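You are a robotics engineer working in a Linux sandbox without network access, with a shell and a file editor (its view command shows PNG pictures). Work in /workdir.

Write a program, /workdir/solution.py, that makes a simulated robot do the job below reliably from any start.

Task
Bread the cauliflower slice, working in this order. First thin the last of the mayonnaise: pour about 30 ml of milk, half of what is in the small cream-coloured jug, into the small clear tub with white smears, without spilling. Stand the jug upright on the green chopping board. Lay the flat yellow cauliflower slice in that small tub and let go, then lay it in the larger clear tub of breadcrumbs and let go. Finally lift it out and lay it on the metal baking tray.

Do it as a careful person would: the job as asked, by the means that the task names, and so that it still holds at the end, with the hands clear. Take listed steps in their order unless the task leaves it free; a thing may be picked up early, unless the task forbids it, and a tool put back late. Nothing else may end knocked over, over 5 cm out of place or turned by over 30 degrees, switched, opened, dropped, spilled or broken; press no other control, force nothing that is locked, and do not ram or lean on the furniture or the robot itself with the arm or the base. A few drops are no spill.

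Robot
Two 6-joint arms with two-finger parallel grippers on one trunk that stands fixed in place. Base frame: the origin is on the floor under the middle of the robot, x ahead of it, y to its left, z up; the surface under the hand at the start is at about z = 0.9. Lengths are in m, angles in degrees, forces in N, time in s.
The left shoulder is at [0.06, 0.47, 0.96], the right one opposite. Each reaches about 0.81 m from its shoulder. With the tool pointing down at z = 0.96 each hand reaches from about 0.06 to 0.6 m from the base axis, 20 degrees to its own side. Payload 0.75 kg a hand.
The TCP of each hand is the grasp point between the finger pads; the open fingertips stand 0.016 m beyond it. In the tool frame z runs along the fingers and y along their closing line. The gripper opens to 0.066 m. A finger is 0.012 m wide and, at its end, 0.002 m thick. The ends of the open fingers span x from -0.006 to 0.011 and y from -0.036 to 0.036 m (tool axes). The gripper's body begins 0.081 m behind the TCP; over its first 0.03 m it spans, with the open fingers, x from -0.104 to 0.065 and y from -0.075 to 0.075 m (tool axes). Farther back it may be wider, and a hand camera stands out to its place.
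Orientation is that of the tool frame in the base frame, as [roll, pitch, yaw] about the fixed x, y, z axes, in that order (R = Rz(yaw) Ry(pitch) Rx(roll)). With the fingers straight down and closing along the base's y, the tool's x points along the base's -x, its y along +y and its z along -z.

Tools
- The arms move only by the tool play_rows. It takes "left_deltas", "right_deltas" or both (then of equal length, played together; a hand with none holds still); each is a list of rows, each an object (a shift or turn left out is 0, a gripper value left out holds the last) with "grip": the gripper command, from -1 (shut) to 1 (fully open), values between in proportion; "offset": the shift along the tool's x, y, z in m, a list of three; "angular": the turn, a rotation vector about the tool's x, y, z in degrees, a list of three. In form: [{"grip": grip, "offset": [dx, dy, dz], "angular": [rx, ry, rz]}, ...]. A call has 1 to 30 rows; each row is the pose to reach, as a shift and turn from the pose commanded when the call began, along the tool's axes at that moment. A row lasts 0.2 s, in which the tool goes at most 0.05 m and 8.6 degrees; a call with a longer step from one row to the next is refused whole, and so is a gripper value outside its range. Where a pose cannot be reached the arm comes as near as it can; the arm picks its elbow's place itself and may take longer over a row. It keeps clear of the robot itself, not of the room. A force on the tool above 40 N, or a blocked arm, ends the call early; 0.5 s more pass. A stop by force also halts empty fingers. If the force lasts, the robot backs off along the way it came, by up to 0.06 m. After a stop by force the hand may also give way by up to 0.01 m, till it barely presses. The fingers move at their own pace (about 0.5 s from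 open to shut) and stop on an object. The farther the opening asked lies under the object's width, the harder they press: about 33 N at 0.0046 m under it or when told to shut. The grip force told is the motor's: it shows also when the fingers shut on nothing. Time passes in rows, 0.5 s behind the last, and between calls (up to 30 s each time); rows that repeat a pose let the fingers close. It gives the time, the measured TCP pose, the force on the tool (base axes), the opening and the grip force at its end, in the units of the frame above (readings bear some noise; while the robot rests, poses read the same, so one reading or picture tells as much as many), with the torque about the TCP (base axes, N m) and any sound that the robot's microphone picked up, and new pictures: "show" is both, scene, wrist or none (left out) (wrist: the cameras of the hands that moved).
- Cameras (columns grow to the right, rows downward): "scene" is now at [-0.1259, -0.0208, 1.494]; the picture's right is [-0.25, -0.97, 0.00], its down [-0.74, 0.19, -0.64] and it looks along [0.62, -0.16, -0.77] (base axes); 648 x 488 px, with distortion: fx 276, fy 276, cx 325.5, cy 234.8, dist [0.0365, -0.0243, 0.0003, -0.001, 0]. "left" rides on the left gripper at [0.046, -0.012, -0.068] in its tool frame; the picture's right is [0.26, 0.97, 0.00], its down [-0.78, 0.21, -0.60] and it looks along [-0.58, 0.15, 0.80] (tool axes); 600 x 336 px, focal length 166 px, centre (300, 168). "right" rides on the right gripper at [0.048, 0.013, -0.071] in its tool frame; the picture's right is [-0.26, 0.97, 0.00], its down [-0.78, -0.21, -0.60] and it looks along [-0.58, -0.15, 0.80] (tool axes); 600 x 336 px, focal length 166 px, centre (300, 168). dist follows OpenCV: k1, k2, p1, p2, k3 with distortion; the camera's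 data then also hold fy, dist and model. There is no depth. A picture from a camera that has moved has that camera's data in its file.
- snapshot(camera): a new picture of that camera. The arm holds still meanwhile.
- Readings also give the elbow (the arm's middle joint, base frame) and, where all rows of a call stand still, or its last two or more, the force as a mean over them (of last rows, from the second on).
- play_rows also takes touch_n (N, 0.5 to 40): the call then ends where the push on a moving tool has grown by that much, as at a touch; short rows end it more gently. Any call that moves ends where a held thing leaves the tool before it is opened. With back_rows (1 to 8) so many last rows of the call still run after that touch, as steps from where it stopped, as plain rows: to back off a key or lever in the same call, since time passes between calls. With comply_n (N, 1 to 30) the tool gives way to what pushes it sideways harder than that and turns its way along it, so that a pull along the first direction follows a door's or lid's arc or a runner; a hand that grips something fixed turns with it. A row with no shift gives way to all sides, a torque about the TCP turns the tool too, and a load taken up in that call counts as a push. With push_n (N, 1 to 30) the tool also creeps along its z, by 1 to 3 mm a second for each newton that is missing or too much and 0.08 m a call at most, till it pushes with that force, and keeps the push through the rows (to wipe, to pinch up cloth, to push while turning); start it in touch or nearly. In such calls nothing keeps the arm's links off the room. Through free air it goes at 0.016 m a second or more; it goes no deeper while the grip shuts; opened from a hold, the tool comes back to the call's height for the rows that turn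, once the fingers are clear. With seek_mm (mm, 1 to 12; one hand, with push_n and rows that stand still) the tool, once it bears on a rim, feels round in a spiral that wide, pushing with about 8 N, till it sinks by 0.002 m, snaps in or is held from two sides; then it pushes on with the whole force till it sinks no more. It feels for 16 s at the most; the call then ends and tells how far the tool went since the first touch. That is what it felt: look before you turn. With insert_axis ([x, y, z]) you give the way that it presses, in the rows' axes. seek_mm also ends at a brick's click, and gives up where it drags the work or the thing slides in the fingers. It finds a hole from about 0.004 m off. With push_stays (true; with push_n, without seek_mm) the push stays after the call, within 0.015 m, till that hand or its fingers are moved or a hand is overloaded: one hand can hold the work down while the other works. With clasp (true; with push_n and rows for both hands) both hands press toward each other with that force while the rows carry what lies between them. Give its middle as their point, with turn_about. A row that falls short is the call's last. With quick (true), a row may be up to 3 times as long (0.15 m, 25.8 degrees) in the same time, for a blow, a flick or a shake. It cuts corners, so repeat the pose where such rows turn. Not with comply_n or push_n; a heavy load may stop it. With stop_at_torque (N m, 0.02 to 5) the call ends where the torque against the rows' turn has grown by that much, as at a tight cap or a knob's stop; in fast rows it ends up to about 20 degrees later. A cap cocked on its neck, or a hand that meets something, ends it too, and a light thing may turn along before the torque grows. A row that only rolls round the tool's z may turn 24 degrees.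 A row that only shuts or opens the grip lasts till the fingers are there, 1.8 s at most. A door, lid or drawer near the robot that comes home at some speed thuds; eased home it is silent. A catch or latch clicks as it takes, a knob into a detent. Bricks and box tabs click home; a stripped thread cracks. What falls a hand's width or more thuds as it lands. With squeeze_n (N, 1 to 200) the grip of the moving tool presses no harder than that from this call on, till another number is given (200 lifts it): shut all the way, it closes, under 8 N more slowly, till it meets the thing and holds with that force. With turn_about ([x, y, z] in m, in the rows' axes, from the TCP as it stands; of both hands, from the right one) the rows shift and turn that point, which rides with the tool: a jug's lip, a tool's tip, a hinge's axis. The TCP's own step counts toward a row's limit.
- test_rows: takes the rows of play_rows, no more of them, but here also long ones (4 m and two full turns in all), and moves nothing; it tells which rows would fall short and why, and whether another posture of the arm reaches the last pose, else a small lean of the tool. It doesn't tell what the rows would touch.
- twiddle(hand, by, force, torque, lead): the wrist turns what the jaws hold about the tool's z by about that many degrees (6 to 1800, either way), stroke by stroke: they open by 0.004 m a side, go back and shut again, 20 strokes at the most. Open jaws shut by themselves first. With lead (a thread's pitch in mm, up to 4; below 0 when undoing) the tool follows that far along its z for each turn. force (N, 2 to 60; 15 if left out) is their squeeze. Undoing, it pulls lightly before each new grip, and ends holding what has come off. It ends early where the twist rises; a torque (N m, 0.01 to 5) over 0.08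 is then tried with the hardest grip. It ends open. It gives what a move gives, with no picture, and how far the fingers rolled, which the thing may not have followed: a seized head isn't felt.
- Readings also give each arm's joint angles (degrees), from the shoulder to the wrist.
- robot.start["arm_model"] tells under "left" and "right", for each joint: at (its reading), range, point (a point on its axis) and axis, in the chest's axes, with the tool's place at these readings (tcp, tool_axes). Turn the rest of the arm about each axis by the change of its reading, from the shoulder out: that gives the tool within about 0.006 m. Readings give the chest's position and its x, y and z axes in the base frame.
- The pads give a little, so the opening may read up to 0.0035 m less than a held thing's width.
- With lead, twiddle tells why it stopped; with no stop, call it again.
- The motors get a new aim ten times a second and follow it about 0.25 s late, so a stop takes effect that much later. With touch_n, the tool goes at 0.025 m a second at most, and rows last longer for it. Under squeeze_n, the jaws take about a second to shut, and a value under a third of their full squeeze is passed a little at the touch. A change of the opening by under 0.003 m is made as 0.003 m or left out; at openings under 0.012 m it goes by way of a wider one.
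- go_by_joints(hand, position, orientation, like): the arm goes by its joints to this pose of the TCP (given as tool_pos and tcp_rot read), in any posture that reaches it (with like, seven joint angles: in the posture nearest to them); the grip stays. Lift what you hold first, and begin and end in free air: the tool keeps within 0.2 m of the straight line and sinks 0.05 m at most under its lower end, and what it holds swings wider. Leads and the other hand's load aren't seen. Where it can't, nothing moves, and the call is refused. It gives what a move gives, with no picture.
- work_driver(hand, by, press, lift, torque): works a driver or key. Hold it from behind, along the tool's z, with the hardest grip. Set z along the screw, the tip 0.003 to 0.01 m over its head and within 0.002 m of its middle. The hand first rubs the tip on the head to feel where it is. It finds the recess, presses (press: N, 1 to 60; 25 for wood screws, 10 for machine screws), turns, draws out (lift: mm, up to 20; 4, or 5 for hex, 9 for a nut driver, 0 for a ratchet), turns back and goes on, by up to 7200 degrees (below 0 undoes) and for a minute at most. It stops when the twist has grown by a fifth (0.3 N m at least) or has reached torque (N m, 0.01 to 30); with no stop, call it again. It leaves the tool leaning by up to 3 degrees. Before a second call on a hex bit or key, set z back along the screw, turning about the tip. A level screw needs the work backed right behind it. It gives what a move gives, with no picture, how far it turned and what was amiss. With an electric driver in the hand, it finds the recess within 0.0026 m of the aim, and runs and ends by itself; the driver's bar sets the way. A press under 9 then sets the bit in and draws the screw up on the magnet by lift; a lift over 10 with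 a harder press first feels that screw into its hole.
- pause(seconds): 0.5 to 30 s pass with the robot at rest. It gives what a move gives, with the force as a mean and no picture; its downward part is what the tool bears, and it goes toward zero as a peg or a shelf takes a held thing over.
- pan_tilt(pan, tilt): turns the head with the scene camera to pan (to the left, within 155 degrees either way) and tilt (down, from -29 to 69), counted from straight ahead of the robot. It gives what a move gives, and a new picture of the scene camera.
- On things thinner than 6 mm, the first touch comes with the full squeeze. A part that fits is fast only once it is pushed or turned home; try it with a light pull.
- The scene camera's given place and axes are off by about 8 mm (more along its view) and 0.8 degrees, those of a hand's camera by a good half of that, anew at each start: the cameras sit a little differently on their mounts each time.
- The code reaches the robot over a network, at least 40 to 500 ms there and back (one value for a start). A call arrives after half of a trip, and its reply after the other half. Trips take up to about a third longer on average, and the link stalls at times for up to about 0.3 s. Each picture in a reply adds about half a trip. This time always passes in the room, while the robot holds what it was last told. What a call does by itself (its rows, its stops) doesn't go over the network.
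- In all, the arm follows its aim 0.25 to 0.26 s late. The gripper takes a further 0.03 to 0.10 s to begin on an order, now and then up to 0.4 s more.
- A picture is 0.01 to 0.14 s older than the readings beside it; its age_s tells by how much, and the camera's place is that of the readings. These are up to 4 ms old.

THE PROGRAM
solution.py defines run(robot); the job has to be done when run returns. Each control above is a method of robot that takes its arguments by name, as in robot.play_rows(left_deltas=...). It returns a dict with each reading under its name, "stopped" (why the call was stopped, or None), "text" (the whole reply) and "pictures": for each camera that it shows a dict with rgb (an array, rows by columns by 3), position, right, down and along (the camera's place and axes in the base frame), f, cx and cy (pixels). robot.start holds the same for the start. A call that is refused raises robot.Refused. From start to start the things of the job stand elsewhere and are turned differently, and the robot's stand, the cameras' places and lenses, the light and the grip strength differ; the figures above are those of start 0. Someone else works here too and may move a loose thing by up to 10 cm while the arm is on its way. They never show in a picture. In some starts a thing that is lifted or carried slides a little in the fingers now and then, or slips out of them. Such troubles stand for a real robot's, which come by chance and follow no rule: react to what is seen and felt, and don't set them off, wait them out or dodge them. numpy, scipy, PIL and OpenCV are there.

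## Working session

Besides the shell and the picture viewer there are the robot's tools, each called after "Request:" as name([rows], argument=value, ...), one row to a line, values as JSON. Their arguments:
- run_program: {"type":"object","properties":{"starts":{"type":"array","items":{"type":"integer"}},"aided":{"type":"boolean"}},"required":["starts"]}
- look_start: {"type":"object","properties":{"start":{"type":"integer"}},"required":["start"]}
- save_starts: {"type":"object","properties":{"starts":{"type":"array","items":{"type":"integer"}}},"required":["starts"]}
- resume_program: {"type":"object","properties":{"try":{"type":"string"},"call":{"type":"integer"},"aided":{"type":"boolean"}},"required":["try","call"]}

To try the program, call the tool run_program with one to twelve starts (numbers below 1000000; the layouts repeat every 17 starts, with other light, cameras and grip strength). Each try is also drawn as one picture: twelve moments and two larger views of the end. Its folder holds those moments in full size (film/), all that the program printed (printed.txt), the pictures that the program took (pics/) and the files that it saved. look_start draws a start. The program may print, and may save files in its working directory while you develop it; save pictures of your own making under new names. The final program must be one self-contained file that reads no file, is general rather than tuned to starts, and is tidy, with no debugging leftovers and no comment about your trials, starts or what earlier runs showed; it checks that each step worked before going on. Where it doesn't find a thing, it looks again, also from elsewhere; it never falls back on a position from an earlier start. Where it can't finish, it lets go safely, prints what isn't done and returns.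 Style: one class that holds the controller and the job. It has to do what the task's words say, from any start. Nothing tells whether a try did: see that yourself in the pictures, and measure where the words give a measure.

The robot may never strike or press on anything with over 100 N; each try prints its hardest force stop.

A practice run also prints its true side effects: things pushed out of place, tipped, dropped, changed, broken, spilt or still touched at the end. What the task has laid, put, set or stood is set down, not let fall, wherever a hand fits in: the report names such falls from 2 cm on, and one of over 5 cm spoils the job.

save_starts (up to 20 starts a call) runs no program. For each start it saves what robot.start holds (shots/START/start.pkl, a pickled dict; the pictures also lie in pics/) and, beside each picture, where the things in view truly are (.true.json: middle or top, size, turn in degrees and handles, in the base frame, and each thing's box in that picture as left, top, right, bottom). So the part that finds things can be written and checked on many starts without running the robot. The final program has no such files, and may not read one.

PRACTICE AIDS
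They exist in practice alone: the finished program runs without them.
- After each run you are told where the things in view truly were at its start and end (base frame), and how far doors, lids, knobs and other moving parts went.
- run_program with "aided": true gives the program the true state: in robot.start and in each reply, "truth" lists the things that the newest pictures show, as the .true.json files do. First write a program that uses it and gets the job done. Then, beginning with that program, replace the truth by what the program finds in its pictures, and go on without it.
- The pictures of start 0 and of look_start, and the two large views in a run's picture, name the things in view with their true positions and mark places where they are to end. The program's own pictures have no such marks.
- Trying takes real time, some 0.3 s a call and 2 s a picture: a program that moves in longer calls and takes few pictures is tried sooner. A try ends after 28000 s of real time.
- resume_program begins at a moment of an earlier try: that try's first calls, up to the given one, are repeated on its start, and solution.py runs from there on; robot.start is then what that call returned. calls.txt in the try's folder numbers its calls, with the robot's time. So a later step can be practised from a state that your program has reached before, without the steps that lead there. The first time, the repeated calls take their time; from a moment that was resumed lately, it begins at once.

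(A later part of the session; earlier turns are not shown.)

```bash
cd /workdir && cat p2.py
```

```text
    # ------------------------------------------------------------ the jug

    def handle_grip(self, jug):
        """Tool pose with one finger through the handle's loop, as square to it as the arm allows."""
        p, R = standing(jug)
        roll = turn([0, np.radians(-12), 0])
        for aslant in range(0, 36, 5):
            frame = R @ roll @ tool_axes(92 - aslant, 25)
            bar = p + R @ ([0.047, 0, 0.0575] + roll @ [0.022, 0, 0]) + 0.003 * frame[:, 2]
            q = self.solve(bar + 0.02 * UP, frame, BENT_UP)
            if q is not None and q[2] > 32:
                return bar, frame
        raise RuntimeError("the jug's handle is out of the arm's reach")

    def neck_grip(self, jug):
        """Tool pose across the jug's neck from behind, with the handle beside the hand's camera."""
        R = tool_axes(jug[2] + 166, 25)
        return standing(jug)[0] + JUG_NECK - R @ [0.0025, 0, 0.003], R

    def look_at_jug(self, jug, posture):
        """Bring the hand beside the jug; gives its x, y, yaw and height over the counter."""
        self.bend_wrist(np.sign(posture[4]))
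        self.rise()
        for aside, azimuth in ((-0.03, 80), (-0.1, 70), (-0.16, 55)):
            q = self.solve(np.r_[jug[:2] + [aside, -0.13], COUNTER + 0.2], tool_axes(azimuth, 60), posture)
            if q is not None:
                self.swing(q)
                wrist = self.look(learn=True)
                seen = self.see("jug", [self.scene(), wrist], around(jug, 0.18))
                if seen is not None:
                    return np.r_[seen[:2], wrap(seen[2]), self.floor_under(seen) - COUNTER]
        raise RuntimeError("the jug is not where it was")

    def close_in(self, jug, grip, part):
        """Measure the jug from nearer and nearer, then grip it in the pose that `grip` gives."""
        for back, spread in ((0.11, [0.008, 0.008, 5, 0.003]), (0.075, [0.005, 0.005, 2, 0.003])):
            p, R = grip(jug)
            self.move((p - back * R[:, 2] + 0.6 * (back - 0.075) * UP, R), step=0.012)
            jug, fit = fit_jug([self.look()], standing, jug, np.array(spread))
            self.note("jug", jug.round(4), round(fit, 2))
            if fit < 0.58:
                raise RuntimeError("the jug is not where it was")
        p, R = grip(jug)
        self.move((p - 0.043 * R[:, 2], R), step=0.008, within=0.0015)
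        self.move((p, R), step=0.006, within=0.0015)
        self.note("at", ((self.pose()[0] - p) @ R * 1000).round(1), self.joints().round())
        opening = self.grip(0, rows=4, squeeze_n=200)
        self.note("grip", opening)
        if not OPENINGS[part][0] < opening < OPENINGS[part][1]:
            raise RuntimeError(f"the fingers missed the {part}")
        self.places["jug"] = jug[:3]
        self.take(part, *standing(jug))
        return jug

    def turn_jug(self, jug):
        """Turn the jug by its handle, barely off the counter, till the handle points toward the hand."""
        self.grip(OPEN)
        jug = self.look_at_jug(jug, BENT_UP)
        self.grip(0.032)
        jug = self.close_in(jug, self.handle_grip, "handle")
        try:
            p, lean = standing(jug)[0] + 0.02 * UP, turn([np.radians(6), 0, 0])
            self.move(*[self.holding(p, yawed(yaw) @ lean) for yaw in np.linspace(jug[2], JUG_YAW, 9)],
                      step=0.005, angle=1.2)
        finally:
            jug[2] = heading(self.held_pose()[1][:, 0])
            self.set_jug_down(jug[:3], standing(jug)[0][2], 0.032)
        return jug

    def take_jug(self):
        """Lift the jug by its neck: held so, it hangs upright, and it lands upright if it slips."""
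        jug = self.find("jug")
        q = self.solve(*self.neck_grip(jug), BENT_DOWN)
        if q is None or q[2] < 35 or q[4] < 12:
            jug = self.turn_jug(jug)
        self.grip(OPEN)
        self.close_in(self.look_at_jug(jug, BENT_DOWN), self.neck_grip, "jug")
        p, R = self.pose()
        self.move((p + 0.075 * UP, R), step=0.008)

    def measure_held_jug(self):
        """Find how the jug lies in the fingers."""
        p, R = self.held_pose()

        def pose_of(x):
            frame = R @ turn(np.radians(x[3:]))
            return p + R @ (JUG_NECK + x[:3]) - frame @ JUG_NECK, frame

        cams = [self.look(), self.scene()]
        for wider in (1, 2, 4):
            x, fit = fit_jug(cams, pose_of, np.zeros(6), wider * np.array([0.003, 0.0015, 0.004, 1.5, 4, 3]),
                             (16, 8, 4, 3))
            self.note("held", np.round(x[:3] * 1000, 1), np.round(x[3:], 1), round(fit, 2))
            if fit > 0.5:
                break
        return cams[1]

    def pouring(self, tub, tilt):
        """Tool pose with the jug tilted, its lip over the tub and its body just above the rim."""
        R = yawed(POUR_YAW) @ turn([0, -np.radians(tilt), 0])
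        lowest = (np.c_[-JUG_RADII, 0 * JUG_RADII, JUG_HEIGHTS] @ R[2]).min()
        p = np.r_[tub[:2], 0] + yawed(POUR_YAW) @ [0.012, 0, 0] - R @ JUG_LIP
        return self.holding(np.r_[p[:2], SMALL_TUB.z + np.interp(tilt, (0, 50), (0.042, 0.022)) - lowest], R)

    def jug_tilt(self):
        """How far the held jug leans toward its spout."""
        R = self.held_pose()[1]
        return np.degrees(np.arctan2(R[2, 0], R[2, 2]))

    def tilt_jug(self, tub, tilt, **options):
        now = self.jug_tilt()
        tilts = np.linspace(now, tilt, int(abs(tilt - now) / 15) + 2)[1:]
        self.move(*[self.pouring(tub, t) for t in tilts], **options)

    def watch_tub(self, tub):
        """Lightness of the small tub's floor. The tub has to be under the jug's lip still."""
        scene = self.scene()
        place = self.see("small tub", [scene], around(tub, 0.19))
        floor = tub_floor(scene, tub)
        self.note("floor", round(self.jug_tilt(), 1), round(floor.mean(), 3), round(float(np.median(floor)), 2))
        if place is None or np.linalg.norm(place[:2] - tub[:2]) > 0.015:
            raise RuntimeError("the small tub is not where it was")
        return floor.mean()

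    def tilt_to_first_drop(self, tub):
        """Tilt the jug little by little until the tub's floor grows lighter; gives the tilt at which it began."""
        tilts, floors = [], []
        for tilt in np.arange(56, 90, TILT_STEP):
            self.move(self.pouring(tub, tilt), angle=0.4)
            tilts.append(self.jug_tilt())
            floors.append(self.watch_tub(tub))
            rise = floors / np.median(floors[-8:])
            if rise[-1] > 1.04:
                dry = np.flatnonzero(rise < 1.01)[-1]
                return (tilts[dry] + tilts[dry + 1]) / 2
        raise RuntimeError("no milk comes out of the jug")

    def tilt_to_dose(self, tub):
        """The tilt of the first drop tells the fill, and from that follows the tilt that lets the dose out."""
        self.tilt_jug(tub, 50, step=0.01, angle=3, within=0.004)
        self.measure_held_jug()
        self.watch_tub(tub)
        self.tilt_jug(tub, 55, angle=1.5, within=0.004)
        self.first_drop = self.first_drop or self.tilt_to_first_drop(tub)
        fill = np.interp(self.first_drop, TILTS, KEPT)
        last = np.interp(fill - (0.75 * DOSE + 0.25 * fill / 2), KEPT[::-1], TILTS[::-1])
        self.note("first drop", round(self.first_drop, 1), "fill", round(fill), "last", round(last, 1))
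        tilt = self.jug_tilt()
        while self.jug_tilt() < last - 0.4 and tilt < last + 3:
            tilt += min(TILT_STEP, last - self.jug_tilt())
            self.move(self.pouring(tub, tilt), angle=0.4)
            self.watch_tub(tub)
        self.now = self.robot.pause(seconds=3)
        self.note("end tilt", round(self.jug_tilt(), 1))

    def pour_milk(self):
        if self.holds != "jug":
            self.take_jug()
        self.measure_held_jug()
        tub = self.find("small tub")
        self.move(self.pouring(tub, 0), step=0.012, angle=3)
        try:
            self.tilt_to_dose(tub)
        finally:
            self.tilt_jug(tub, min(self.jug_tilt(), 55), angle=3)
            self.now = self.robot.pause(seconds=1)
            self.tilt_jug(tub, 0, step=0.012, angle=3)
        if np.median(tub_floor(self.scene(), self.find("small tub"))) < 1.45:
            self.first_drop = None
            raise RuntimeError("the milk doesn't cover the tub's floor")

    def jug_stand(self, board):
        """The place on the board that is best for the arm, well inside and away from the slice."""
        options, q = [], self.joints()
        for u in np.linspace(-0.11, 0.11, 12):
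            for v in np.linspace(-0.06, 0.06, 7):
                xy = board[:2] + yawed(board[2])[:2, :2] @ [u, v]
                room = min(-outside(BOARD, board, xy), 0.07)
                apart = min(np.linalg.norm(xy - self.places["slice"][:2]), 0.21)
                for turned in (12, 24):
                    place = np.r_[xy, heading(xy - self.shoulder[:2]) + turned - 166]
                    if np.linalg.norm(xy - self.shoulder[:2]) < 0.82:
                        low = self.solve(*self.holding(*standing(place, BOARD.z + 0.03)), q)
                        if low is not None:
                            options.append((room + 0.6 * apart + 0.002 * min(low[2], 50) - 0.0001 * turned, place))
        for _, place in sorted(options, key=lambda option: -option[0]):
            p, R = self.holding(*standing(place, BOARD.z))
            above = self.holding(*standing(np.r_[place[:2] + 0.03 * unit(self.shoulder[:2] - place[:2]), place[2]],
                                           BOARD.z + 0.06))
            if self.trace([above, (p + 0.03 * UP, R), (p, R), (p - 0.07 * R[:, 2], R)]) is not None:
                return place, above
        raise RuntimeError("the board is out of the arm's reach")

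    def carry_jug_to_board(self):
        if self.holds != "jug":
            self.take_jug()
        board = self.find("board")
        self.find("slice")
        place, above = self.jug_stand(board)
        self.note("stand", place.round(3), round(-outside(BOARD, board, place), 3))
        self.move(above, step=0.015, angle=3)
        scene = self.measure_held_jug()
        board = self.see("board", [scene], around(board, 0.3))
        if board is None or outside(BOARD, board, place) > -0.032:
            raise RuntimeError("the board is not where it was")
        self.set_jug_down(place, BOARD.z)

    def jug_on_board(self):
        """Swing the arm aside and see whether the jug stands upright and well within the board."""
        self.rise()
        self.swing(np.r_[10, self.joints()[1:]])
        return outside(BOARD, self.find("board"), self.find("jug")) < -0.025

    def stand_jug(self):
        if self.holds == "jug" or not self.jug_on_board():
            self.carry_jug_to_board()
            if not self.jug_on_board():
                raise RuntimeError("the jug doesn't stand on the board")

    def set_jug_down(self, place, z, opening=OPEN):
        """Lower the jug till it stands, open and draw the fingers back."""
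        p, R = self.holding(*standing(place, z))
        self.move((p + 0.02 * UP, R), step=0.008, within=0.003)
        self.move((p - 0.004 * UP, R), step=0.004, free=False)
        self.note("jug down", ((self.pose()[0] - p) * 1000).round(1), self.joints().round())
        self.holds = None
        p = self.pose()[0]
        self.grip(opening, rows=3)
        self.move((p - 0.02 * R[:, 2], R), (p - 0.075 * R[:, 2], R), step=0.006)
```

```bash
cd /workdir && cat p3.py dev.py x12.py mk.sh
```

```text
    # ------------------------------------------------------------ the slice

    def floor_under(self, place):
        """Height of what a thing at this place lies on."""
        for name, shape, height in (("small tub", SMALL_TUB, 0.004), ("crumb tub", CRUMB_TUB, 0.004),
                                    ("tray", TRAY, 0.004), ("board", BOARD, 0.007)):
            if name in self.places and outside(shape, self.places[name], place) < 0:
                return COUNTER + height
        return COUNTER

    def over_slice(self, place, floor, leans):
        """Tool poses to look at the slice, to come down on it and to pinch its middle."""
        radial = unit(np.r_[place[:2] - self.shoulder[:2], 0])
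        azimuth = heading(radial) + wrap(place[2] - heading(radial), 180)
        for least_bend in (35, 24, 16):
            for lean in leans:
                for aslant in (0, 3, 6):
                    R = turn(np.radians(aslant) * np.cross(radial, UP)) @ tool_axes(azimuth, 90 - lean)
                    p = np.r_[place[:2], floor + 0.008] - R @ PINCH
                    poses = [(p + 0.085 * UP - 0.03 * radial, R), (p + 0.03 * UP, R), (p, R)]
                    q = self.solve(*poses[0], np.r_[heading(radial), DOWNWARD, heading(radial) - azimuth])
                    path = None if q is None else self.trace(poses, q)
                    if path is not None and path[:, 2].min() > least_bend:
                        return q, poses
        raise RuntimeError("the slice is out of the arm's reach")

    def take_slice(self, leans):
        """Look at the slice from above, pinch it gently across its middle and lift it."""
        self.grip(OPEN)
        self.bend_wrist(1)
        place = self.find("slice")
        floor = self.floor_under(place)
        for _ in range(3):
            q, (view, above, pinch) = self.over_slice(place, floor, leans)
            if np.linalg.norm(self.pose()[0] - view[0]) > 0.08 or self.trace([view]) is None:
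                self.rise()
                self.swing(self.solve(view[0] + 0.05 * UP - 0.05 * unit((view[0] - self.shoulder) * [1, 1, 0]), view[1], q))
            self.move(view)
            before, place = place, self.see("slice", [self.look(learn=len(self.views) < 8)], around(place, 0.12), z=floor + 0.014)
            if place is None:
                raise RuntimeError("the slice is not where it was")
            if np.linalg.norm(place[:2] - before[:2]) < 0.02 and abs(wrap(place[2] - before[2], 180)) < 20:
                break
        _, (view, above, pinch) = self.over_slice(place, floor, leans)
        if self.trace([above]) is None or np.linalg.norm(turn_vector(above[1] @ self.pose()[1].T)) > 1:
            self.move(view)
        self.move(above, step=0.012, within=0.002)
        self.move(pinch, step=0.005, free=False)
        off = self.pose()[0] - pinch[0]
        self.note("pinch", (off * 1000).round(1), self.joints().round())
        if off[2] > 0.007:
            raise RuntimeError("a finger came down on the slice")
        self.grip(0, rows=8, squeeze_n=5.5)
        self.note("grip", self.now["right_opening"], self.now["right_grip_force"])
        self.take("slice", np.r_[place[:2], floor], yawed(heading(-pinch[1][:, 0])))
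        self.check_hold()
        self.move(above, step=0.005)
        self.move(view, step=0.012)

    def slice_goal(self, name):
        """Where the slice is to lie: along a diagonal of a tub, or on the near part of the tray."""
        place = self.places[name]
        radial = heading(place[:2] - self.shoulder[:2])
        if name == "tray":
            axes = yawed(place[2])[:2, :2]
            room = np.subtract(TRAY.size, 0.1)
            xy = place[:2] + axes @ np.clip((self.shoulder[:2] - place[:2]) @ axes, -room, room)
            return np.r_[xy, heading(xy - self.shoulder[:2])]
        return np.r_[place[:2], radial + wrap(place[2] + 45 - radial, 90)]

    def lay_slice(self, name):
        """Carry the slice over its goal, look again, lower it till it lies and let go."""
        if self.see(name, [self.scene()]) is None and name not in self.places:
            self.find(name)
        for _ in range(3):
            goal = self.slice_goal(name)
            p, R = self.holding(*standing(goal, COUNTER + 0.004))
            radial = unit((p - self.shoulder) * [1, 1, 0])
            self.carry(p + 0.075 * UP - 0.02 * radial, R)
            cams = [self.scene(), self.look()]
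            self.measure_held_slice(cams[1])
            if self.see(name, cams, around(self.places[name], 0.36 if name == "tray" else 0.24)) is None:
                self.find(name)
            elif np.linalg.norm(self.slice_goal(name)[:2] - goal[:2]) < 0.02:
                break
        else:
            raise RuntimeError(f"the {name} doesn't stay in its place")
        self.set_slice_down(self.slice_goal(name), COUNTER + 0.004)

    def carry(self, p, R):
        """Take the held slice to this pose on a level above the tubs."""
        at, frame = self.pose()
        self.move((np.r_[at[:2], max(at[2], p[2])], frame), (p, R), step=0.02, angle=5)

    def measure_held_slice(self, cam):
        p, R = self.held_pose()
        place, score = see_slice([cam], around(p, 0.09), p[2] + 0.014)
        self.note("held slice", ((place[:2] - p[:2]) @ R[:2, :2] * 1000).round(1), round(wrap(place[2] - heading(R[:, 0]), 180), 1), round(float(score), 2))
        if score > 0.45:
            self.take("slice", np.r_[place[:2], p[2]], yawed(wrap(place[2] - heading(R[:, 0]), 180)) @ R)

    def set_slice_down(self, place, z):
        p, R = self.holding(*standing(place, z))
        self.move((p + 0.045 * UP, R), step=0.012, within=0.002)
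        self.move((p - 0.003 * UP, R), step=0.005, free=False)
        off = self.pose()[0] - p
        self.note("lay", (off * 1000).round(1), self.joints().round())
        if off[2] > 0.014:
            raise RuntimeError("the slice doesn't come down")
        self.holds = None
        self.grip(OPEN, rows=3)
        self.move((p + 0.03 * UP, R), step=0.005)
        self.move((p + 0.085 * UP - 0.03 * unit((p - self.shoulder) * [1, 1, 0]), R), step=0.012)

    def put_slice(self, name, shape):
        """Lay the slice in a tub or on the tray, and see that it lies there."""
        if self.holds != "slice":
            self.take_slice((20, 25) if name == "tray" else (0, 5, 10, 15, 20, 25, 30))
        self.lay_slice(name)
        laid = self.slice_goal(name)
        cams = [self.scene(), self.look()]
        place = self.see("slice", cams[::-1], around(laid, 0.12), z=COUNTER + 0.018)
        self.see(name, cams, around(self.places[name], 0.36 if name == "tray" else 0.24))
        if place is None or outside(shape, self.places[name], place) > -0.05:
            raise RuntimeError(f"the slice doesn't lie where it should at the {name}")

    # ------------------------------------------------------------ the job

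    def recover(self):
        """After a mishap: free an empty hand from what it is near, and lift it."""
        if self.holds is None and self.pose()[0][2] < COUNTER + 0.1:
            self.grip(OPEN if self.joints()[4] > 0 else 0.032, rows=3)
            p, R = self.pose()
            self.move((p - 0.06 * R[:, 2], R), step=0.008)
        self.rise()

    def let_go(self):
        """Put what is held back where it was taken from, and take the arm away."""
        if self.holds:
            place = self.places[self.holds]
            z = self.floor_under(place)
            p, R = self.holding(*standing(place, z))
            self.move((p + 0.07 * UP, R), step=0.012, angle=3)
            (self.set_jug_down if self.holds == "jug" else self.set_slice_down)(place, z)
        self.bend_wrist(1)
        self.rise()
        self.swing(PARKED)

    def attempt(self, step, tries):
        """Do a step, again after each mishap. Gives the last mishap, or None once it has worked."""
        mishap = None
        for _ in range(tries):
            try:
                if mishap:
                    with suppress(RuntimeError):
                        self.recover()
                return step()
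            except (RuntimeError, self.robot.Refused) as trouble:
                mishap = trouble
                self.note("MISHAP", trouble)
        return mishap

    def work(self):
        steps = {"look over the counter": self.survey,
                 "pour the milk into the small tub": self.pour_milk,
                 "stand the jug on the board": self.stand_jug,
                 "lay the slice in the small tub": lambda: self.put_slice("small tub", SMALL_TUB),
                 "lay the slice in the breadcrumbs": lambda: self.put_slice("crumb tub", CRUMB_TUB),
                 "lay the slice on the tray": lambda: self.put_slice("tray", TRAY)}
        for number, step in enumerate(steps.values()):
            self.note("==== STEP", number)
            mishap = self.attempt(step, 5)
            if mishap:
                print(f"Not done, as {mishap}:", "; ".join(list(steps)[number:]))
                break
        mishap = self.attempt(self.let_go, 2)
        if mishap:
            print(f"The hand is not clear, as {mishap}")


def run(robot):
    Cook(robot).work()


# ---- development only
import pickle, time
from PIL import Image
np.set_printoptions(suppress=True,linewidth=200)
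LOG=open('log.txt','w')
def _note(self,*w):
    print(round(self.now['clock'],1),*w,file=LOG,flush=True)
    if w[0] in ('STOP','MISHAP','first drop'): print(round(self.now['clock'],1),*w)
    if w[0]=='==== STEP':
        pickle.dump({k:v for k,v in vars(self).items() if k!='robot'},open(f'state{w[1]}.pkl','wb')); print('   calls',CALLS[0],file=LOG)
Cook.note=_note
CALLS=[0]
class Spy:
    def __init__(s,r): s.r=r; s.start=r.start; s.Refused=r.Refused; s.last={}
    def __getattr__(s,n):
        def f(**k):
            CALLS[0]+=1; out=getattr(s.r,n)(**k)
            for t in out.get('truth') or []:
                if 'centre' in t and t['name'] in ('milk jug','mayonnaise tub','narrow cauliflower slice','crumb tub','chopping board','baking tray'):
                    v=(t['centre'],t['yaw'],t['tilt'],t['foot_top_z'])
                    o=s.last.get(t['name'])
                    if o is None or np.abs(np.subtract(o[0],v[0])).max()>0.0025 or abs(o[1]-v[1])>2 or o[2]!=v[2]: print('      TRUE',t['name'],*v,file=LOG,flush=True); s.last[t['name']]=v
            if out.get('sound') or 'sound' in out.get('text',''): print('      SOUND',[l for l in out['text'].split('\n') if 'sound' in l],file=LOG)
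            return out
        return f
def restore(robot,path):
    c=Cook.__new__(Cook); vars(c).update(pickle.load(open(path,'rb'))); c.robot=Spy(robot); c.now={**c.now,**robot.start}; return c
def run(robot):
    Cook(Spy(robot)).work()

def run(robot):
    c=Cook(Spy(robot)); c.survey(); c.note("==== STEP", 1)
    print(c.attempt(c.pour_milk,3)); c.note("==== STEP", 2)
    print(c.attempt(c.stand_jug,3)); c.note("==== STEP", 3)
#!/bin/bash
# dev build: ./mk.sh [extra.py]
cat p0.py p0b.py p1.py p2.py p3.py dev.py "$@" > solution.py
```

```bash
cd /workdir && ./mk.sh x12.py && python -c "import solution" && ls runs | tail -5
```

```text
024_start43
024_start47
024_start48
024_start52
024_start54
```

Request:
run_program(starts=[43,47,48,52,59,41], aided=true)

```text
start 43: the program ran to its end; ended at 233 s after 101 calls; force stops 0; side effects: none; picture: runs/025_start43/film.png
truly, at the start (base frame, m): milk jug middle [0.518, -0.14, 0.95], turned 0.0 degrees; mayonnaise tub middle [0.424, -0.279, 0.92], turned 173.0 degrees; chopping board top [0.488, 0.159, 0.907], turned 2.0 degrees; narrow cauliflower slice middle [0.283, -0.084, 0.908], turned -25.0 degrees; mayo tub top [0.424, -0.279, 0.904], turned 173.0 degrees; crumb tub top [0.332, -0.525, 0.904], turned 173.0 degrees; tray top [0.67, -0.35, 0.904], turned -90.0 degrees; crumb tub middle [0.332, -0.525, 0.926], turned 173.0 degrees; top right drawer unit drawer middle [0.459, -0.5, 0.781], slid to 0.0 (shut 0.0, open 0.475); baking tray middle [0.67, -0.35, 0.909], turned -90.0 degrees; chopping board middle [0.488, 0.159, 0.903], turned 2.0 degrees
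truly, at the end (base frame, m): milk jug middle [0.42, 0.115, 0.957], turned -102.0 degrees; mayonnaise tub middle [0.406, -0.29, 0.92], turned -159.0 degrees; chopping board top [0.488, 0.159, 0.907], turned 2.0 degrees; narrow cauliflower slice middle [0.283, -0.084, 0.908], turned -25.0 degrees; mayo tub top [0.406, -0.29, 0.904], turned -159.0 degrees; crumb tub top [0.332, -0.525, 0.904], turned 173.0 degrees; tray top [0.67, -0.35, 0.904], turned -90.0 degrees; baking tray middle [0.67, -0.35, 0.909], turned -90.0 degrees; lid middle [0.87, -0.34, 1.054], turned -80.0 degrees; jar of pasta sauce middle [0.87, -0.34, 0.979], turned -80.0 degrees; breadcrumb canister lid middle [0.9, -0.23, 1.019], turned -100.0 degrees; herb jar lid middle [0.73, -0.05, 1.028], turned -90.0 degrees; breadcrumb canister middle [0.9, -0.23, 0.96], turned -100.0 degrees; herb jar middle [0.73, -0.05, 0.967], turned -90.0 degrees; topping canister lid middle [0.827, -0.021, 1.011], turned -70.0 degrees; grated topping canister middle [0.827, -0.021, 0.956], turned -70.0 degrees
truly, parts that move: top right drawer unit drawer slides from 0 (shut) to 475 (open) mm: 0 at the start, 0 to 0 on the way, 0 at the end; kitchen scale tare button slides from 0 (shut) to 2 (open) mm: -0 at the start, -0 to -0 on the way, -0 at the end; second right drawer unit drawer slides from 0 (shut) to 475 (open) mm: 0 at the start, 0 to 0 on the way, 0 at the end
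154.2 MISHAP the small tub is not where it was
175.3 MISHAP the small tub is not where it was
195.8 MISHAP the small tub is not where it was
the small tub is not where it was
None

start 47: the program ran to its end; ended at 224 s after 123 calls; force stops 0; side effects: none; picture: runs/025_start47/film.png
truly, at the start (base frame, m): milk jug middle [0.518, -0.04, 0.95], turned 0.0 degrees; mayonnaise tub middle [0.405, -0.182, 0.92], turned -4.0 degrees; chopping board top [0.358, 0.309, 0.907], turned -176.0 degrees; narrow cauliflower slice middle [0.39, -0.009, 0.908], turned -106.0 degrees; mayo tub top [0.405, -0.182, 0.904], turned -4.0 degrees; crumb tub top [0.342, -0.428, 0.904], turned 54.0 degrees; tray top [0.67, -0.25, 0.904], turned -90.0 degrees; chopping board middle [0.358, 0.309, 0.903], turned -176.0 degrees; crumb tub middle [0.342, -0.428, 0.926], turned 54.0 degrees; baking tray middle [0.67, -0.25, 0.909], turned -90.0 degrees
truly, at the end (base frame, m): milk jug middle [0.275, 0.245, 0.957], turned -76.0 degrees; mayonnaise tub middle [0.405, -0.177, 0.92], turned -7.0 degrees; chopping board top [0.358, 0.309, 0.907], turned -176.0 degrees; narrow cauliflower slice middle [0.39, -0.009, 0.908], turned -106.0 degrees; mayo tub top [0.405, -0.177, 0.904], turned -7.0 degrees; crumb tub top [0.342, -0.428, 0.904], turned 54.0 degrees; tray top [0.67, -0.25, 0.904], turned -90.0 degrees; baking tray middle [0.67, -0.25, 0.909], turned -90.0 degrees; lid middle [0.87, -0.24, 1.054], turned -80.0 degrees; jar of pasta sauce middle [0.87, -0.24, 0.979], turned -80.0 degrees; breadcrumb canister lid middle [0.9, -0.13, 1.019], turned -100.0 degrees; breadcrumb canister middle [0.9, -0.13, 0.96], turned -100.0 degrees; olive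 oil bottle middle [1.05, -0.27, 1.044], turned -90.0 degrees; herb jar lid middle [0.73, 0.05, 1.028], turned -90.0 degrees; lid middle [1.05, -0.27, 1.181], turned -90.0 degrees; herb jar middle [0.73, 0.05, 0.967], turned -90.0 degrees
truly, parts that move: kitchen scale tare button slides from 0 (shut) to 2 (open) mm: -0 at the start, -0 to -0 on the way, -0 at the end; top right drawer unit drawer slides from 0 (shut) to 475 (open) mm: 0 at the start, 0 to 0 on the way, 0 at the end; second right drawer unit drawer slides from 0 (shut) to 475 (open) mm: 0 at the start, 0 to 0 on the way, 0 at the end
34.5 MISHAP a place that the arm needs is out of its reach
44.9 MISHAP a place that the arm needs is out of its reach
169.7 first drop 58.9 fill 109 last 66.7
193.9 MISHAP the milk doesn't cover the tub's floor
the milk doesn't cover the tub's floor
None

start 48: the program ran to its end; ended at 99 s after 48 calls; force stops 0; side effects: none; picture: runs/025_start48/film.png
truly, at the start (base frame, m): milk jug middle [0.518, -0.04, 0.95], turned 0.0 degrees; mayonnaise tub middle [0.42, -0.17, 0.92], turned -90.0 degrees; chopping board top [0.464, 0.231, 0.907], turned 8.0 degrees; narrow cauliflower slice middle [0.311, -0.012, 0.908], turned -153.0 degrees; mayo tub top [0.42, -0.17, 0.904], turned -90.0 degrees; crumb tub top [0.35, -0.386, 0.904], turned -74.0 degrees; tray top [0.67, -0.25, 0.904], turned -90.0 degrees; crumb tub middle [0.35, -0.386, 0.926], turned -74.0 degrees; chopping board middle [0.464, 0.231, 0.903], turned 8.0 degrees; baking tray middle [0.67, -0.25, 0.909], turned -90.0 degrees; top right drawer unit drawer middle [0.459, -0.4, 0.781], slid to 0.0 (shut 0.0, open 0.475)
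truly, at the end (base frame, m): milk jug middle [0.518, -0.04, 0.95], turned 0.0 degrees; mayonnaise tub middle [0.42, -0.17, 0.92], turned -90.0 degrees; chopping board top [0.464, 0.231, 0.907], turned 8.0 degrees; narrow cauliflower slice middle [0.311, -0.012, 0.908], turned -153.0 degrees; mayo tub top [0.42, -0.17, 0.904], turned -90.0 degrees; crumb tub top [0.35, -0.386, 0.904], turned -74.0 degrees; tray top [0.67, -0.25, 0.904], turned -90.0 degrees; baking tray middle [0.67, -0.25, 0.909], turned -90.0 degrees; crumb tub middle [0.35, -0.386, 0.926], turned -74.0 degrees; herb jar lid middle [0.73, 0.05, 1.028], turned -90.0 degrees; herb jar middle [0.73, 0.05, 0.967], turned -90.0 degrees; top right drawer unit drawer middle [0.459, -0.4, 0.781], slid to 0.0 (shut 0.0, open 0.475); jar of pasta sauce middle [0.87, -0.24, 0.979], turned -80.0 degrees; breadcrumb canister lid middle [0.9, -0.13, 1.019], turned -100.0 degrees; topping canister lid middle [0.827, 0.078, 1.011], turned -70.0 degrees; chopping board middle [0.464, 0.231, 0.903], turned 8.0 degrees
truly, parts that move: top right drawer unit drawer slides from 0 (shut) to 475 (open) mm: 0 at the start, 0 to 0 on the way, 0 at the end; kitchen scale tare button slides from 0 (shut) to 2 (open) mm: -0 at the start, -0 to -0 on the way, -0 at the end
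32.8 MISHAP a place that the arm needs is out of its reach
44.1 MISHAP a place that the arm needs is out of its reach
52.7 MISHAP a place that the arm needs is out of its reach
a place that the arm needs is out of its reach
66.4 MISHAP a place that the arm needs is out of its reach
80.6 MISHAP a place that the arm needs is out of its reach
93.9 MISHAP a place that the arm needs is out of its reach
a place that the arm needs is out of its reach

start 52: the program ran to its end; ended at 272 s after 152 calls; force stops 0; side effects: none; picture: runs/025_start52/film.png
truly, at the start (base frame, m): milk jug middle [0.518, -0.09, 0.95], turned 0.0 degrees; mayonnaise tub middle [0.388, -0.246, 0.92], turned -84.0 degrees; chopping board top [0.404, 0.243, 0.907], turned -79.0 degrees; narrow cauliflower slice middle [0.386, -0.063, 0.908], turned -120.0 degrees; mayo tub top [0.388, -0.246, 0.904], turned -84.0 degrees; crumb tub top [0.362, -0.522, 0.904], turned -123.0 degrees; tray top [0.67, -0.3, 0.904], turned -90.0 degrees; crumb tub middle [0.362, -0.522, 0.926], turned -123.0 degrees; chopping board middle [0.404, 0.243, 0.903], turned -79.0 degrees; baking tray middle [0.67, -0.3, 0.909], turned -90.0 degrees; top right drawer unit drawer middle [0.459, -0.45, 0.781], slid to 0.0 (shut 0.0, open 0.475)
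truly, at the end (base frame, m): milk jug middle [0.395, 0.165, 0.957], turned -90.0 degrees; mayonnaise tub middle [0.388, -0.246, 0.92], turned -84.0 degrees; chopping board top [0.404, 0.243, 0.907], turned -79.0 degrees; narrow cauliflower slice middle [0.386, -0.063, 0.908], turned -120.0 degrees; mayo tub top [0.388, -0.246, 0.904], turned -84.0 degrees; crumb tub top [0.362, -0.522, 0.904], turned -123.0 degrees; tray top [0.67, -0.3, 0.904], turned -90.0 degrees; baking tray middle [0.67, -0.3, 0.909], turned -90.0 degrees; lid middle [0.87, -0.29, 1.054], turned -80.0 degrees; jar of pasta sauce middle [0.87, -0.29, 0.979], turned -80.0 degrees; breadcrumb canister lid middle [0.9, -0.18, 1.019], turned -100.0 degrees; breadcrumb canister middle [0.9, -0.18, 0.96], turned -100.0 degrees; herb jar lid middle [0.73, 0.0, 1.028], turned -90.0 degrees; herb jar middle [0.73, 0.0, 0.967], turned -90.0 degrees; topping canister lid middle [0.827, 0.028, 1.011], turned -70.0 degrees; olive oil bottle middle [1.05, -0.32, 1.044], turned -90.0 degrees
truly, parts that move: top right drawer unit drawer slides from 0 (shut) to 475 (open) mm: 0 at the start, 0 to 0 on the way, 0 at the end; kitchen scale tare button slides from 0 (shut) to 2 (open) mm: -0 at the start, -0 to -0 on the way, -0 at the end; second right drawer unit drawer slides from 0 (shut) to 475 (open) mm: 0 at the start, 0 to 0 on the way, 0 at the end
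198.6 first drop 84.7 fill 17 last 100.0
None
None

start 59: the program ran to its end; ended at 430 s after 278 calls; force stops 0; side effects: none; picture: runs/025_start59/film.png
truly, at the start (base frame, m): milk jug middle [0.568, -0.09, 0.95], turned 0.0 degrees; mayonnaise tub middle [0.496, -0.221, 0.92], turned -180.0 degrees; chopping board top [0.438, 0.248, 0.907], turned -155.0 degrees; narrow cauliflower slice middle [0.33, -0.052, 0.908], turned -93.0 degrees; mayo tub top [0.496, -0.221, 0.904], turned -180.0 degrees; crumb tub top [0.402, -0.524, 0.904], turned -94.0 degrees; tray top [0.72, -0.3, 0.904], turned -90.0 degrees; crumb tub middle [0.402, -0.524, 0.926], turned -94.0 degrees; chopping board middle [0.438, 0.248, 0.903], turned -155.0 degrees
truly, at the end (base frame, m): milk jug middle [0.398, 0.195, 0.957], turned -88.0 degrees; mayonnaise tub middle [0.493, -0.214, 0.92], turned -178.0 degrees; chopping board top [0.438, 0.248, 0.907], turned -155.0 degrees; narrow cauliflower slice middle [0.33, -0.052, 0.908], turned -93.0 degrees; mayo tub top [0.493, -0.214, 0.904], turned -178.0 degrees; crumb tub top [0.402, -0.524, 0.904], turned -94.0 degrees; tray top [0.72, -0.3, 0.904], turned -90.0 degrees; baking tray middle [0.72, -0.3, 0.909], turned -90.0 degrees; lid middle [0.92, -0.29, 1.054], turned -80.0 degrees; jar of pasta sauce middle [0.92, -0.29, 0.979], turned -80.0 degrees; breadcrumb canister lid middle [0.95, -0.18, 1.019], turned -100.0 degrees; breadcrumb canister middle [0.95, -0.18, 0.96], turned -100.0 degrees; herb jar lid middle [0.78, 0.0, 1.028], turned -90.0 degrees; herb jar middle [0.78, 0.0, 0.967], turned -90.0 degrees; top right drawer unit drawer middle [0.509, -0.45, 0.781], slid to 0.0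 (shut 0.0, open 0.475); topping canister lid middle [0.877, 0.028, 1.011], turned -70.0 degrees
truly, parts that move: kitchen scale tare button slides from 0 (shut) to 2 (open) mm: -0 at the start, -0 to -0 on the way, -0 at the end; top right drawer unit drawer slides from 0 (shut) to 475 (open) mm: 0 at the start, 0 to 0 on the way, 0 at the end; second right drawer unit drawer slides from 0 (shut) to 475 (open) mm: 0 at the start, 0 to 0 on the way, 0 at the end
224.0 MISHAP no milk comes out of the jug
314.0 MISHAP no milk comes out of the jug
404.1 MISHAP no milk comes out of the jug
no milk comes out of the jug
None

start 41: the program ran to its end; ended at 622 s after 338 calls; force stops 0; side effects: milk jug tipped; spilled 57 ml or g; something was spilt; picture: runs/025_start41/film.png
truly, at the start (base frame, m): milk jug middle [0.568, -0.14, 0.95], turned 0.0 degrees; mayonnaise tub middle [0.376, -0.294, 0.92], turned 179.0 degrees; chopping board top [0.441, 0.23, 0.907], turned 162.0 degrees; narrow cauliflower slice middle [0.36, -0.097, 0.908], turned 66.0 degrees; mayo tub top [0.376, -0.294, 0.904], turned 179.0 degrees; crumb tub top [0.381, -0.521, 0.904], turned 9.0 degrees; tray top [0.72, -0.35, 0.904], turned -90.0 degrees; crumb tub middle [0.381, -0.521, 0.926], turned 9.0 degrees; chopping board middle [0.441, 0.23, 0.903], turned 162.0 degrees; top right drawer unit drawer middle [0.509, -0.5, 0.781], slid to 0.0 (shut 0.0, open 0.475)
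truly, at the end (base frame, m): milk jug middle [0.322, 0.153, 0.934], turned -3.0 degrees; mayonnaise tub middle [0.368, -0.29, 0.92], turned -174.0 degrees; chopping board top [0.441, 0.23, 0.907], turned 162.0 degrees; narrow cauliflower slice middle [0.36, -0.097, 0.908], turned 66.0 degrees; mayo tub top [0.368, -0.29, 0.904], turned -174.0 degrees; crumb tub top [0.381, -0.521, 0.904], turned 9.0 degrees; tray top [0.72, -0.35, 0.904], turned -90.0 degrees; crumb tub middle [0.381, -0.521, 0.926], turned 9.0 degrees; baking tray middle [0.72, -0.35, 0.909], turned -90.0 degrees; top right drawer unit drawer middle [0.509, -0.5, 0.781], slid to 0.0 (shut 0.0, open 0.475); kitchen scale tare button middle [0.584, 0.755, 0.919], slid to -0.0 (shut 0.0, open 0.002); lid middle [0.92, -0.34, 1.054], turned -80.0 degrees; jar of pasta sauce middle [0.92, -0.34, 0.979], turned -80.0 degrees
truly, parts that move: top right drawer unit drawer slides from 0 (shut) to 475 (open) mm: 0 at the start, 0 to 0 on the way, 0 at the end; kitchen scale tare button slides from 0 (shut) to 2 (open) mm: -0 at the start, -0 to -0 on the way, -0 at the end; second right drawer unit drawer slides from 0 (shut) to 475 (open) mm: 0 at the start, 0 to 0 on the way, 0 at the end
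199.1 first drop 80.0 fill 28 last 97.5
247.7 MISHAP the small tub is not where it was
262.6 first drop 80.0 fill 28 last 97.5
357.1 MISHAP the small tub is not where it was
371.0 first drop 80.0 fill 28 last 97.5
468.8 MISHAP the small tub is not where it was
the small tub is not where it was
531.2 MISHAP the jug is nowhere to be seen
581.4 MISHAP the jug is nowhere to be seen
621.1 MISHAP the jug is nowhere to be seen
the jug is nowhere to be seen
```

```bash
cd /workdir && grep -vE "  it|calib" runs/025_start52/log.txt | cut -c1-170
```

```text
      TRUE milk jug [0.518, -0.09, 0.95] 0.0 0 [0.9, 1.0]
      TRUE mayonnaise tub [0.388, -0.246, 0.92] -84.0 0 [0.9, 0.94]
      TRUE narrow cauliflower slice [0.386, -0.063, 0.908] -120.0 0 [0.9, 0.916]
      TRUE crumb tub [0.362, -0.522, 0.926] -123.0 0 [0.9, 0.952]
      TRUE baking tray [0.67, -0.3, 0.909] -90.0 0 [0.9, 0.918]
4.8 see tray [ 0.679 -0.313 90.345] 0.78
      TRUE chopping board [0.404, 0.243, 0.903] -79.0 0 [0.9, 0.907]
23.0 ==== STEP 1
   calls 9
23.0 see jug [  0.504  -0.088 186.554] 0.89
39.2 see jug [ 0.502 -0.087  0.194] 0.83
50.1 jug [ 0.5029 -0.0877  1.6192  0.0017] 0.75
52.1 jug [ 0.5022 -0.0873  2.2439  0.0022] 0.75
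54.3 settled 0 [ 0.2 -1.1 -1.9]
56.6 settled 0 [-0.6 -1.2 -2.3]
56.6 at [ 2.4  1.1 -0.2] [  22.   46.   59. -113.  -61.   75.]
      TRUE milk jug [0.518, -0.09, 0.951] -1.0 1 [0.9, 1.002]
58.5 grip 0.011
      TRUE milk jug [0.512, -0.107, 0.958] -29.0 9 [0.898, 1.018]
      TRUE milk jug [0.498, -0.112, 0.958] -65.0 10 [0.898, 1.019]
      TRUE milk jug [0.491, -0.109, 0.959] -86.0 9 [0.899, 1.019]
      TRUE milk jug [0.496, -0.109, 0.961] -85.0 14 [0.898, 1.024]
      TRUE milk jug [0.496, -0.108, 0.966] -85.0 14 [0.903, 1.029]
78.8 settled 1 [-0.3  0.6 -0.6]
      TRUE milk jug [0.498, -0.111, 0.956] -84.0 13 [0.895, 1.018]
80.7 jug down [ 3.1 -2.6  7.6] [ 48.  20. 104.  85. -37. -71.]
      TRUE milk jug [0.5, -0.111, 0.954] -68.0 7 [0.897, 1.012]
      TRUE milk jug [0.495, -0.116, 0.95] -72.0 0 [0.9, 1.0]
100.1 see jug [  0.493  -0.094 -71.47 ] 0.8
108.6 jug [  0.4928  -0.097  -72.0704   0.0009] 0.77
110.5 jug [  0.4924  -0.093  -70.1014   0.002 ] 0.68
112.7 settled 0 [-0.1 -1.6 -0.9]
116.0 settled 1 [ 0.4 -0.4 -0.8]
116.0 at [ 0.9 -0.4 -0. ] [  24.   33.   78.   70.   68. -100.]
117.7 grip 0.0584
      TRUE milk jug [0.497, -0.116, 1.015] -72.0 1 [0.964, 1.066]
120.5 held [ 3.2  0.6 -1.2] [-1.2  0.3 -1.9] 0.72
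      TRUE milk jug [0.496, -0.116, 1.017] -72.0 0 [0.967, 1.068]
120.5 see small tub [ 0.393 -0.244 95.568] 0.76
      TRUE milk jug [0.419, -0.313, 1.024] -68.0 0 [0.974, 1.075]
      TRUE milk jug [0.429, -0.331, 1.018] -63.0 35 [0.943, 1.093]
132.8 settled 0 [-0.6 -0.8 -0.7]
132.8 held [ 4.  -0.2 -3.5] [ 2.3 11.6 -0.9] 0.61
132.8 see small tub [ 0.393 -0.244 95.173] 0.76
132.8 floor 50.0 1.293 1.24
      TRUE milk jug [0.428, -0.331, 1.017] -64.0 40 [0.941, 1.093]
136.3 settled 0 [-0.9 -0.7 -0.9]
      TRUE milk jug [0.428, -0.331, 1.018] -64.0 41 [0.941, 1.094]
137.8 see small tub [ 0.393 -0.244 95.861] 0.76
137.8 floor 55.8 1.292 1.24
      TRUE milk jug [0.427, -0.33, 1.018] -64.0 42 [0.942, 1.095]
140.1 see small tub [ 0.393 -0.244 95.421] 0.75
140.1 floor 57.3 1.29 1.24
      TRUE milk jug [0.428, -0.33, 1.019] -64.0 44 [0.943, 1.096]
142.4 see small tub [ 0.393 -0.244 96.152] 0.75
142.4 floor 58.3 1.29 1.24
      TRUE milk jug [0.427, -0.329, 1.015] -63.0 45 [0.938, 1.091]
144.8 see small tub [ 0.393 -0.244 95.552] 0.76
144.8 floor 59.6 1.289 1.24
      TRUE milk jug [0.428, -0.329, 1.014] -63.0 46 [0.938, 1.091]
147.2 see small tub [ 0.393 -0.244 95.12 ] 0.77
147.2 floor 60.8 1.288 1.24
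      TRUE milk jug [0.428, -0.329, 1.016] -63.0 47 [0.939, 1.092]
149.5 see small tub [ 0.393 -0.244 95.253] 0.76
149.5 floor 62.2 1.288 1.23
      TRUE milk jug [0.427, -0.328, 1.018] -64.0 48 [0.941, 1.095]
151.8 see small tub [ 0.393 -0.244 95.776] 0.76
151.8 floor 63.2 1.287 1.24
      TRUE milk jug [0.426, -0.327, 1.013] -63.0 50 [0.936, 1.09]
154.0 see small tub [ 0.393 -0.244 95.428] 0.75
154.0 floor 64.5 1.287 1.24
      TRUE milk jug [0.426, -0.327, 1.015] -63.0 51 [0.938, 1.091]
156.2 see small tub [ 0.393 -0.244 95.196] 0.75
156.2 floor 65.9 1.288 1.24
      TRUE milk jug [0.426, -0.326, 1.017] -63.0 52 [0.94, 1.093]
158.6 see small tub [ 0.393 -0.244 94.68 ] 0.75
158.6 floor 67.0 1.285 1.23
      TRUE milk jug [0.426, -0.326, 1.011] -63.0 53 [0.935, 1.088]
160.9 see small tub [ 0.393 -0.244 95.712] 0.74
160.9 floor 68.4 1.285 1.23
      TRUE milk jug [0.426, -0.325, 1.013] -63.0 54 [0.937, 1.089]
163.2 see small tub [ 0.393 -0.244 95.773] 0.73
163.2 floor 69.4 1.285 1.23
      TRUE milk jug [0.425, -0.324, 1.015] -64.0 56 [0.939, 1.091]
165.8 see small tub [ 0.393 -0.244 95.508] 0.74
165.8 floor 70.5 1.283 1.23
      TRUE milk jug [0.426, -0.324, 1.011] -63.0 57 [0.935, 1.087]
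168.4 see small tub [ 0.392 -0.244 94.09 ] 0.71
168.4 floor 71.8 1.281 1.23
      TRUE milk jug [0.425, -0.323, 1.012] -63.0 58 [0.936, 1.087]
171.0 see small tub [ 0.393 -0.244 94.439] 0.69
171.0 floor 73.0 1.28 1.23
      TRUE milk jug [0.425, -0.323, 1.014] -63.0 60 [0.939, 1.09]
173.6 see small tub [ 0.392 -0.244 93.54 ] 0.71
173.6 floor 74.6 1.281 1.23
      TRUE milk jug [0.425, -0.321, 1.011] -62.0 61 [0.936, 1.085]
175.8 see small tub [ 0.392 -0.244 95.264] 0.66
175.8 floor 75.5 1.278 1.22
      TRUE milk jug [0.424, -0.32, 1.012] -62.0 62 [0.937, 1.086]
178.2 see small tub [ 0.392 -0.244 95.237] 0.64
178.2 floor 76.6 1.277 1.22
      TRUE milk jug [0.424, -0.32, 1.013] -63.0 63 [0.939, 1.088]
180.8 see small tub [ 0.392 -0.244 95.4  ] 0.63
180.8 floor 78.0 1.279 1.23
      TRUE milk jug [0.424, -0.318, 1.01] -62.0 64 [0.937, 1.084]
183.3 see small tub [ 0.392 -0.244 96.385] 0.61
183.3 floor 79.1 1.274 1.22
      TRUE milk jug [0.423, -0.318, 1.01] -62.0 65 [0.937, 1.083]
185.6 see small tub [ 0.392 -0.244 93.99 ] 0.56
185.6 floor 80.4 1.276 1.22
      TRUE milk jug [0.422, -0.317, 1.013] -63.0 67 [0.94, 1.086]
188.2 see small tub [ 0.392 -0.244 94.916] 0.54
188.2 floor 81.9 1.276 1.23
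      TRUE milk jug [0.422, -0.316, 1.01] -61.0 68 [0.938, 1.082]
190.7 see small tub [ 0.392 -0.244 92.736] 0.51
190.7 floor 82.8 1.271 1.22
      TRUE milk jug [0.422, -0.315, 1.012] -62.0 69 [0.94, 1.083]
193.4 see small tub [ 0.392 -0.244 96.862] 0.51
193.4 floor 84.0 1.275 1.22
      TRUE milk jug [0.422, -0.313, 1.012] -62.0 70 [0.941, 1.083]
196.1 see small tub [ 0.392 -0.244 10.899] 0.48
196.1 floor 85.5 1.315 1.31
      TRUE milk jug [0.421, -0.312, 1.012] -62.0 71 [0.941, 1.082]
198.6 see small tub [ 0.393 -0.244 93.522] 0.51
198.6 floor 86.5 1.423 1.43
198.6 first drop 84.7 fill 17 last 100.0
      TRUE milk jug [0.421, -0.312, 1.013] -62.0 72 [0.942, 1.083]
200.7 see small tub [ 0.393 -0.244 93.959] 0.49
200.7 floor 87.1 1.419 1.4
      TRUE milk jug [0.421, -0.31, 1.012] -61.0 73 [0.942, 1.081]
203.0 see small tub [ 0.393 -0.244  9.942] 0.5
203.0 floor 88.1 1.373 1.36
      TRUE milk jug [0.42, -0.311, 1.01] -60.0 74 [0.941, 1.079]
205.7 see small tub [ 0.391 -0.242 17.74 ] 0.43
205.7 floor 89.5 1.32 1.29
      TRUE milk jug [0.42, -0.309, 1.01] -61.0 76 [0.942, 1.078]
208.1 see small tub [ 0.393 -0.245 96.899] 0.5
208.1 floor 90.8 1.666 1.7
      TRUE milk jug [0.418, -0.309, 1.007] -57.0 77 [0.939, 1.076]
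210.5 see small tub [  0.39   -0.244 103.114] 0.6
210.5 floor 92.2 1.905 1.98
      TRUE milk jug [0.418, -0.307, 1.011] -59.0 78 [0.945, 1.078]
213.4 see small tub [ 0.392 -0.245 89.333] 0.67
213.4 floor 93.5 1.98 2.03
      TRUE milk jug [0.418, -0.306, 1.009] -57.0 80 [0.943, 1.075]
215.7 see small tub [  0.394  -0.246 171.548] 0.68
215.7 floor 94.8 1.997 2.03
      TRUE milk jug [0.417, -0.304, 1.012] -59.0 81 [0.947, 1.077]
217.9 see small tub [ 0.393 -0.244 -0.469] 0.7
217.9 floor 95.9 2.043 2.05
      TRUE milk jug [0.417, -0.303, 1.011] -56.0 82 [0.946, 1.075]
220.5 see small tub [ 0.393 -0.244  1.269] 0.7
220.5 floor 97.2 2.044 2.05
      TRUE milk jug [0.416, -0.302, 1.014] -59.0 83 [0.95, 1.077]
223.1 see small tub [ 0.393 -0.245 87.923] 0.71
223.1 floor 98.0 2.051 2.05
      TRUE milk jug [0.416, -0.3, 1.013] -54.0 84 [0.95, 1.076]
225.8 see small tub [ 0.392 -0.244 90.646] 0.67
225.8 floor 99.2 2.034 2.03
      TRUE milk jug [0.415, -0.3, 1.013] -51.0 85 [0.951, 1.076]
228.4 see small tub [ 0.392 -0.244 92.607] 0.67
228.4 floor 99.9 2.042 2.05
232.9 end tilt 100.0
      TRUE milk jug [0.429, -0.33, 1.018] -64.0 40 [0.942, 1.095]
      TRUE milk jug [0.419, -0.308, 1.015] -64.0 14 [0.95, 1.079]
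      TRUE milk jug [0.419, -0.308, 1.015] -64.0 15 [0.95, 1.079]
243.4 see small tub [ 0.394 -0.244 92.965] 0.99
243.4 ==== STEP 2
   calls 139
243.4 see board [  0.401   0.244 101.093] 0.91
243.4 see slice [ 0.386 -0.06  61.831] 0.78
243.4 stand [  0.395   0.171 -91.567] 0.08
      TRUE milk jug [0.378, 0.126, 1.005] -90.0 15 [0.941, 1.07]
256.8 held [ 5.6 -1.2 -5.4] [ 3.2 13.5 -0.8] 0.64
256.8 see board [  0.401   0.244 100.995] 0.78
      TRUE milk jug [0.393, 0.152, 0.966] -91.0 15 [0.901, 1.031]
260.2 settled 0 [-0.5 -1.2 -2.2]
      TRUE milk jug [0.392, 0.152, 0.957] -90.0 13 [0.894, 1.021]
262.1 jug down [-0.9  0.2  9.1] [ 59.  44.  56.  43.  23. -46.]
      TRUE milk jug [0.395, 0.165, 0.957] -90.0 0 [0.907, 1.007]
270.7 see board [  0.401   0.243 101.085] 0.77
270.7 see jug [  0.404   0.188 -89.254] 0.87
270.7 ==== STEP 3
   calls 152
```

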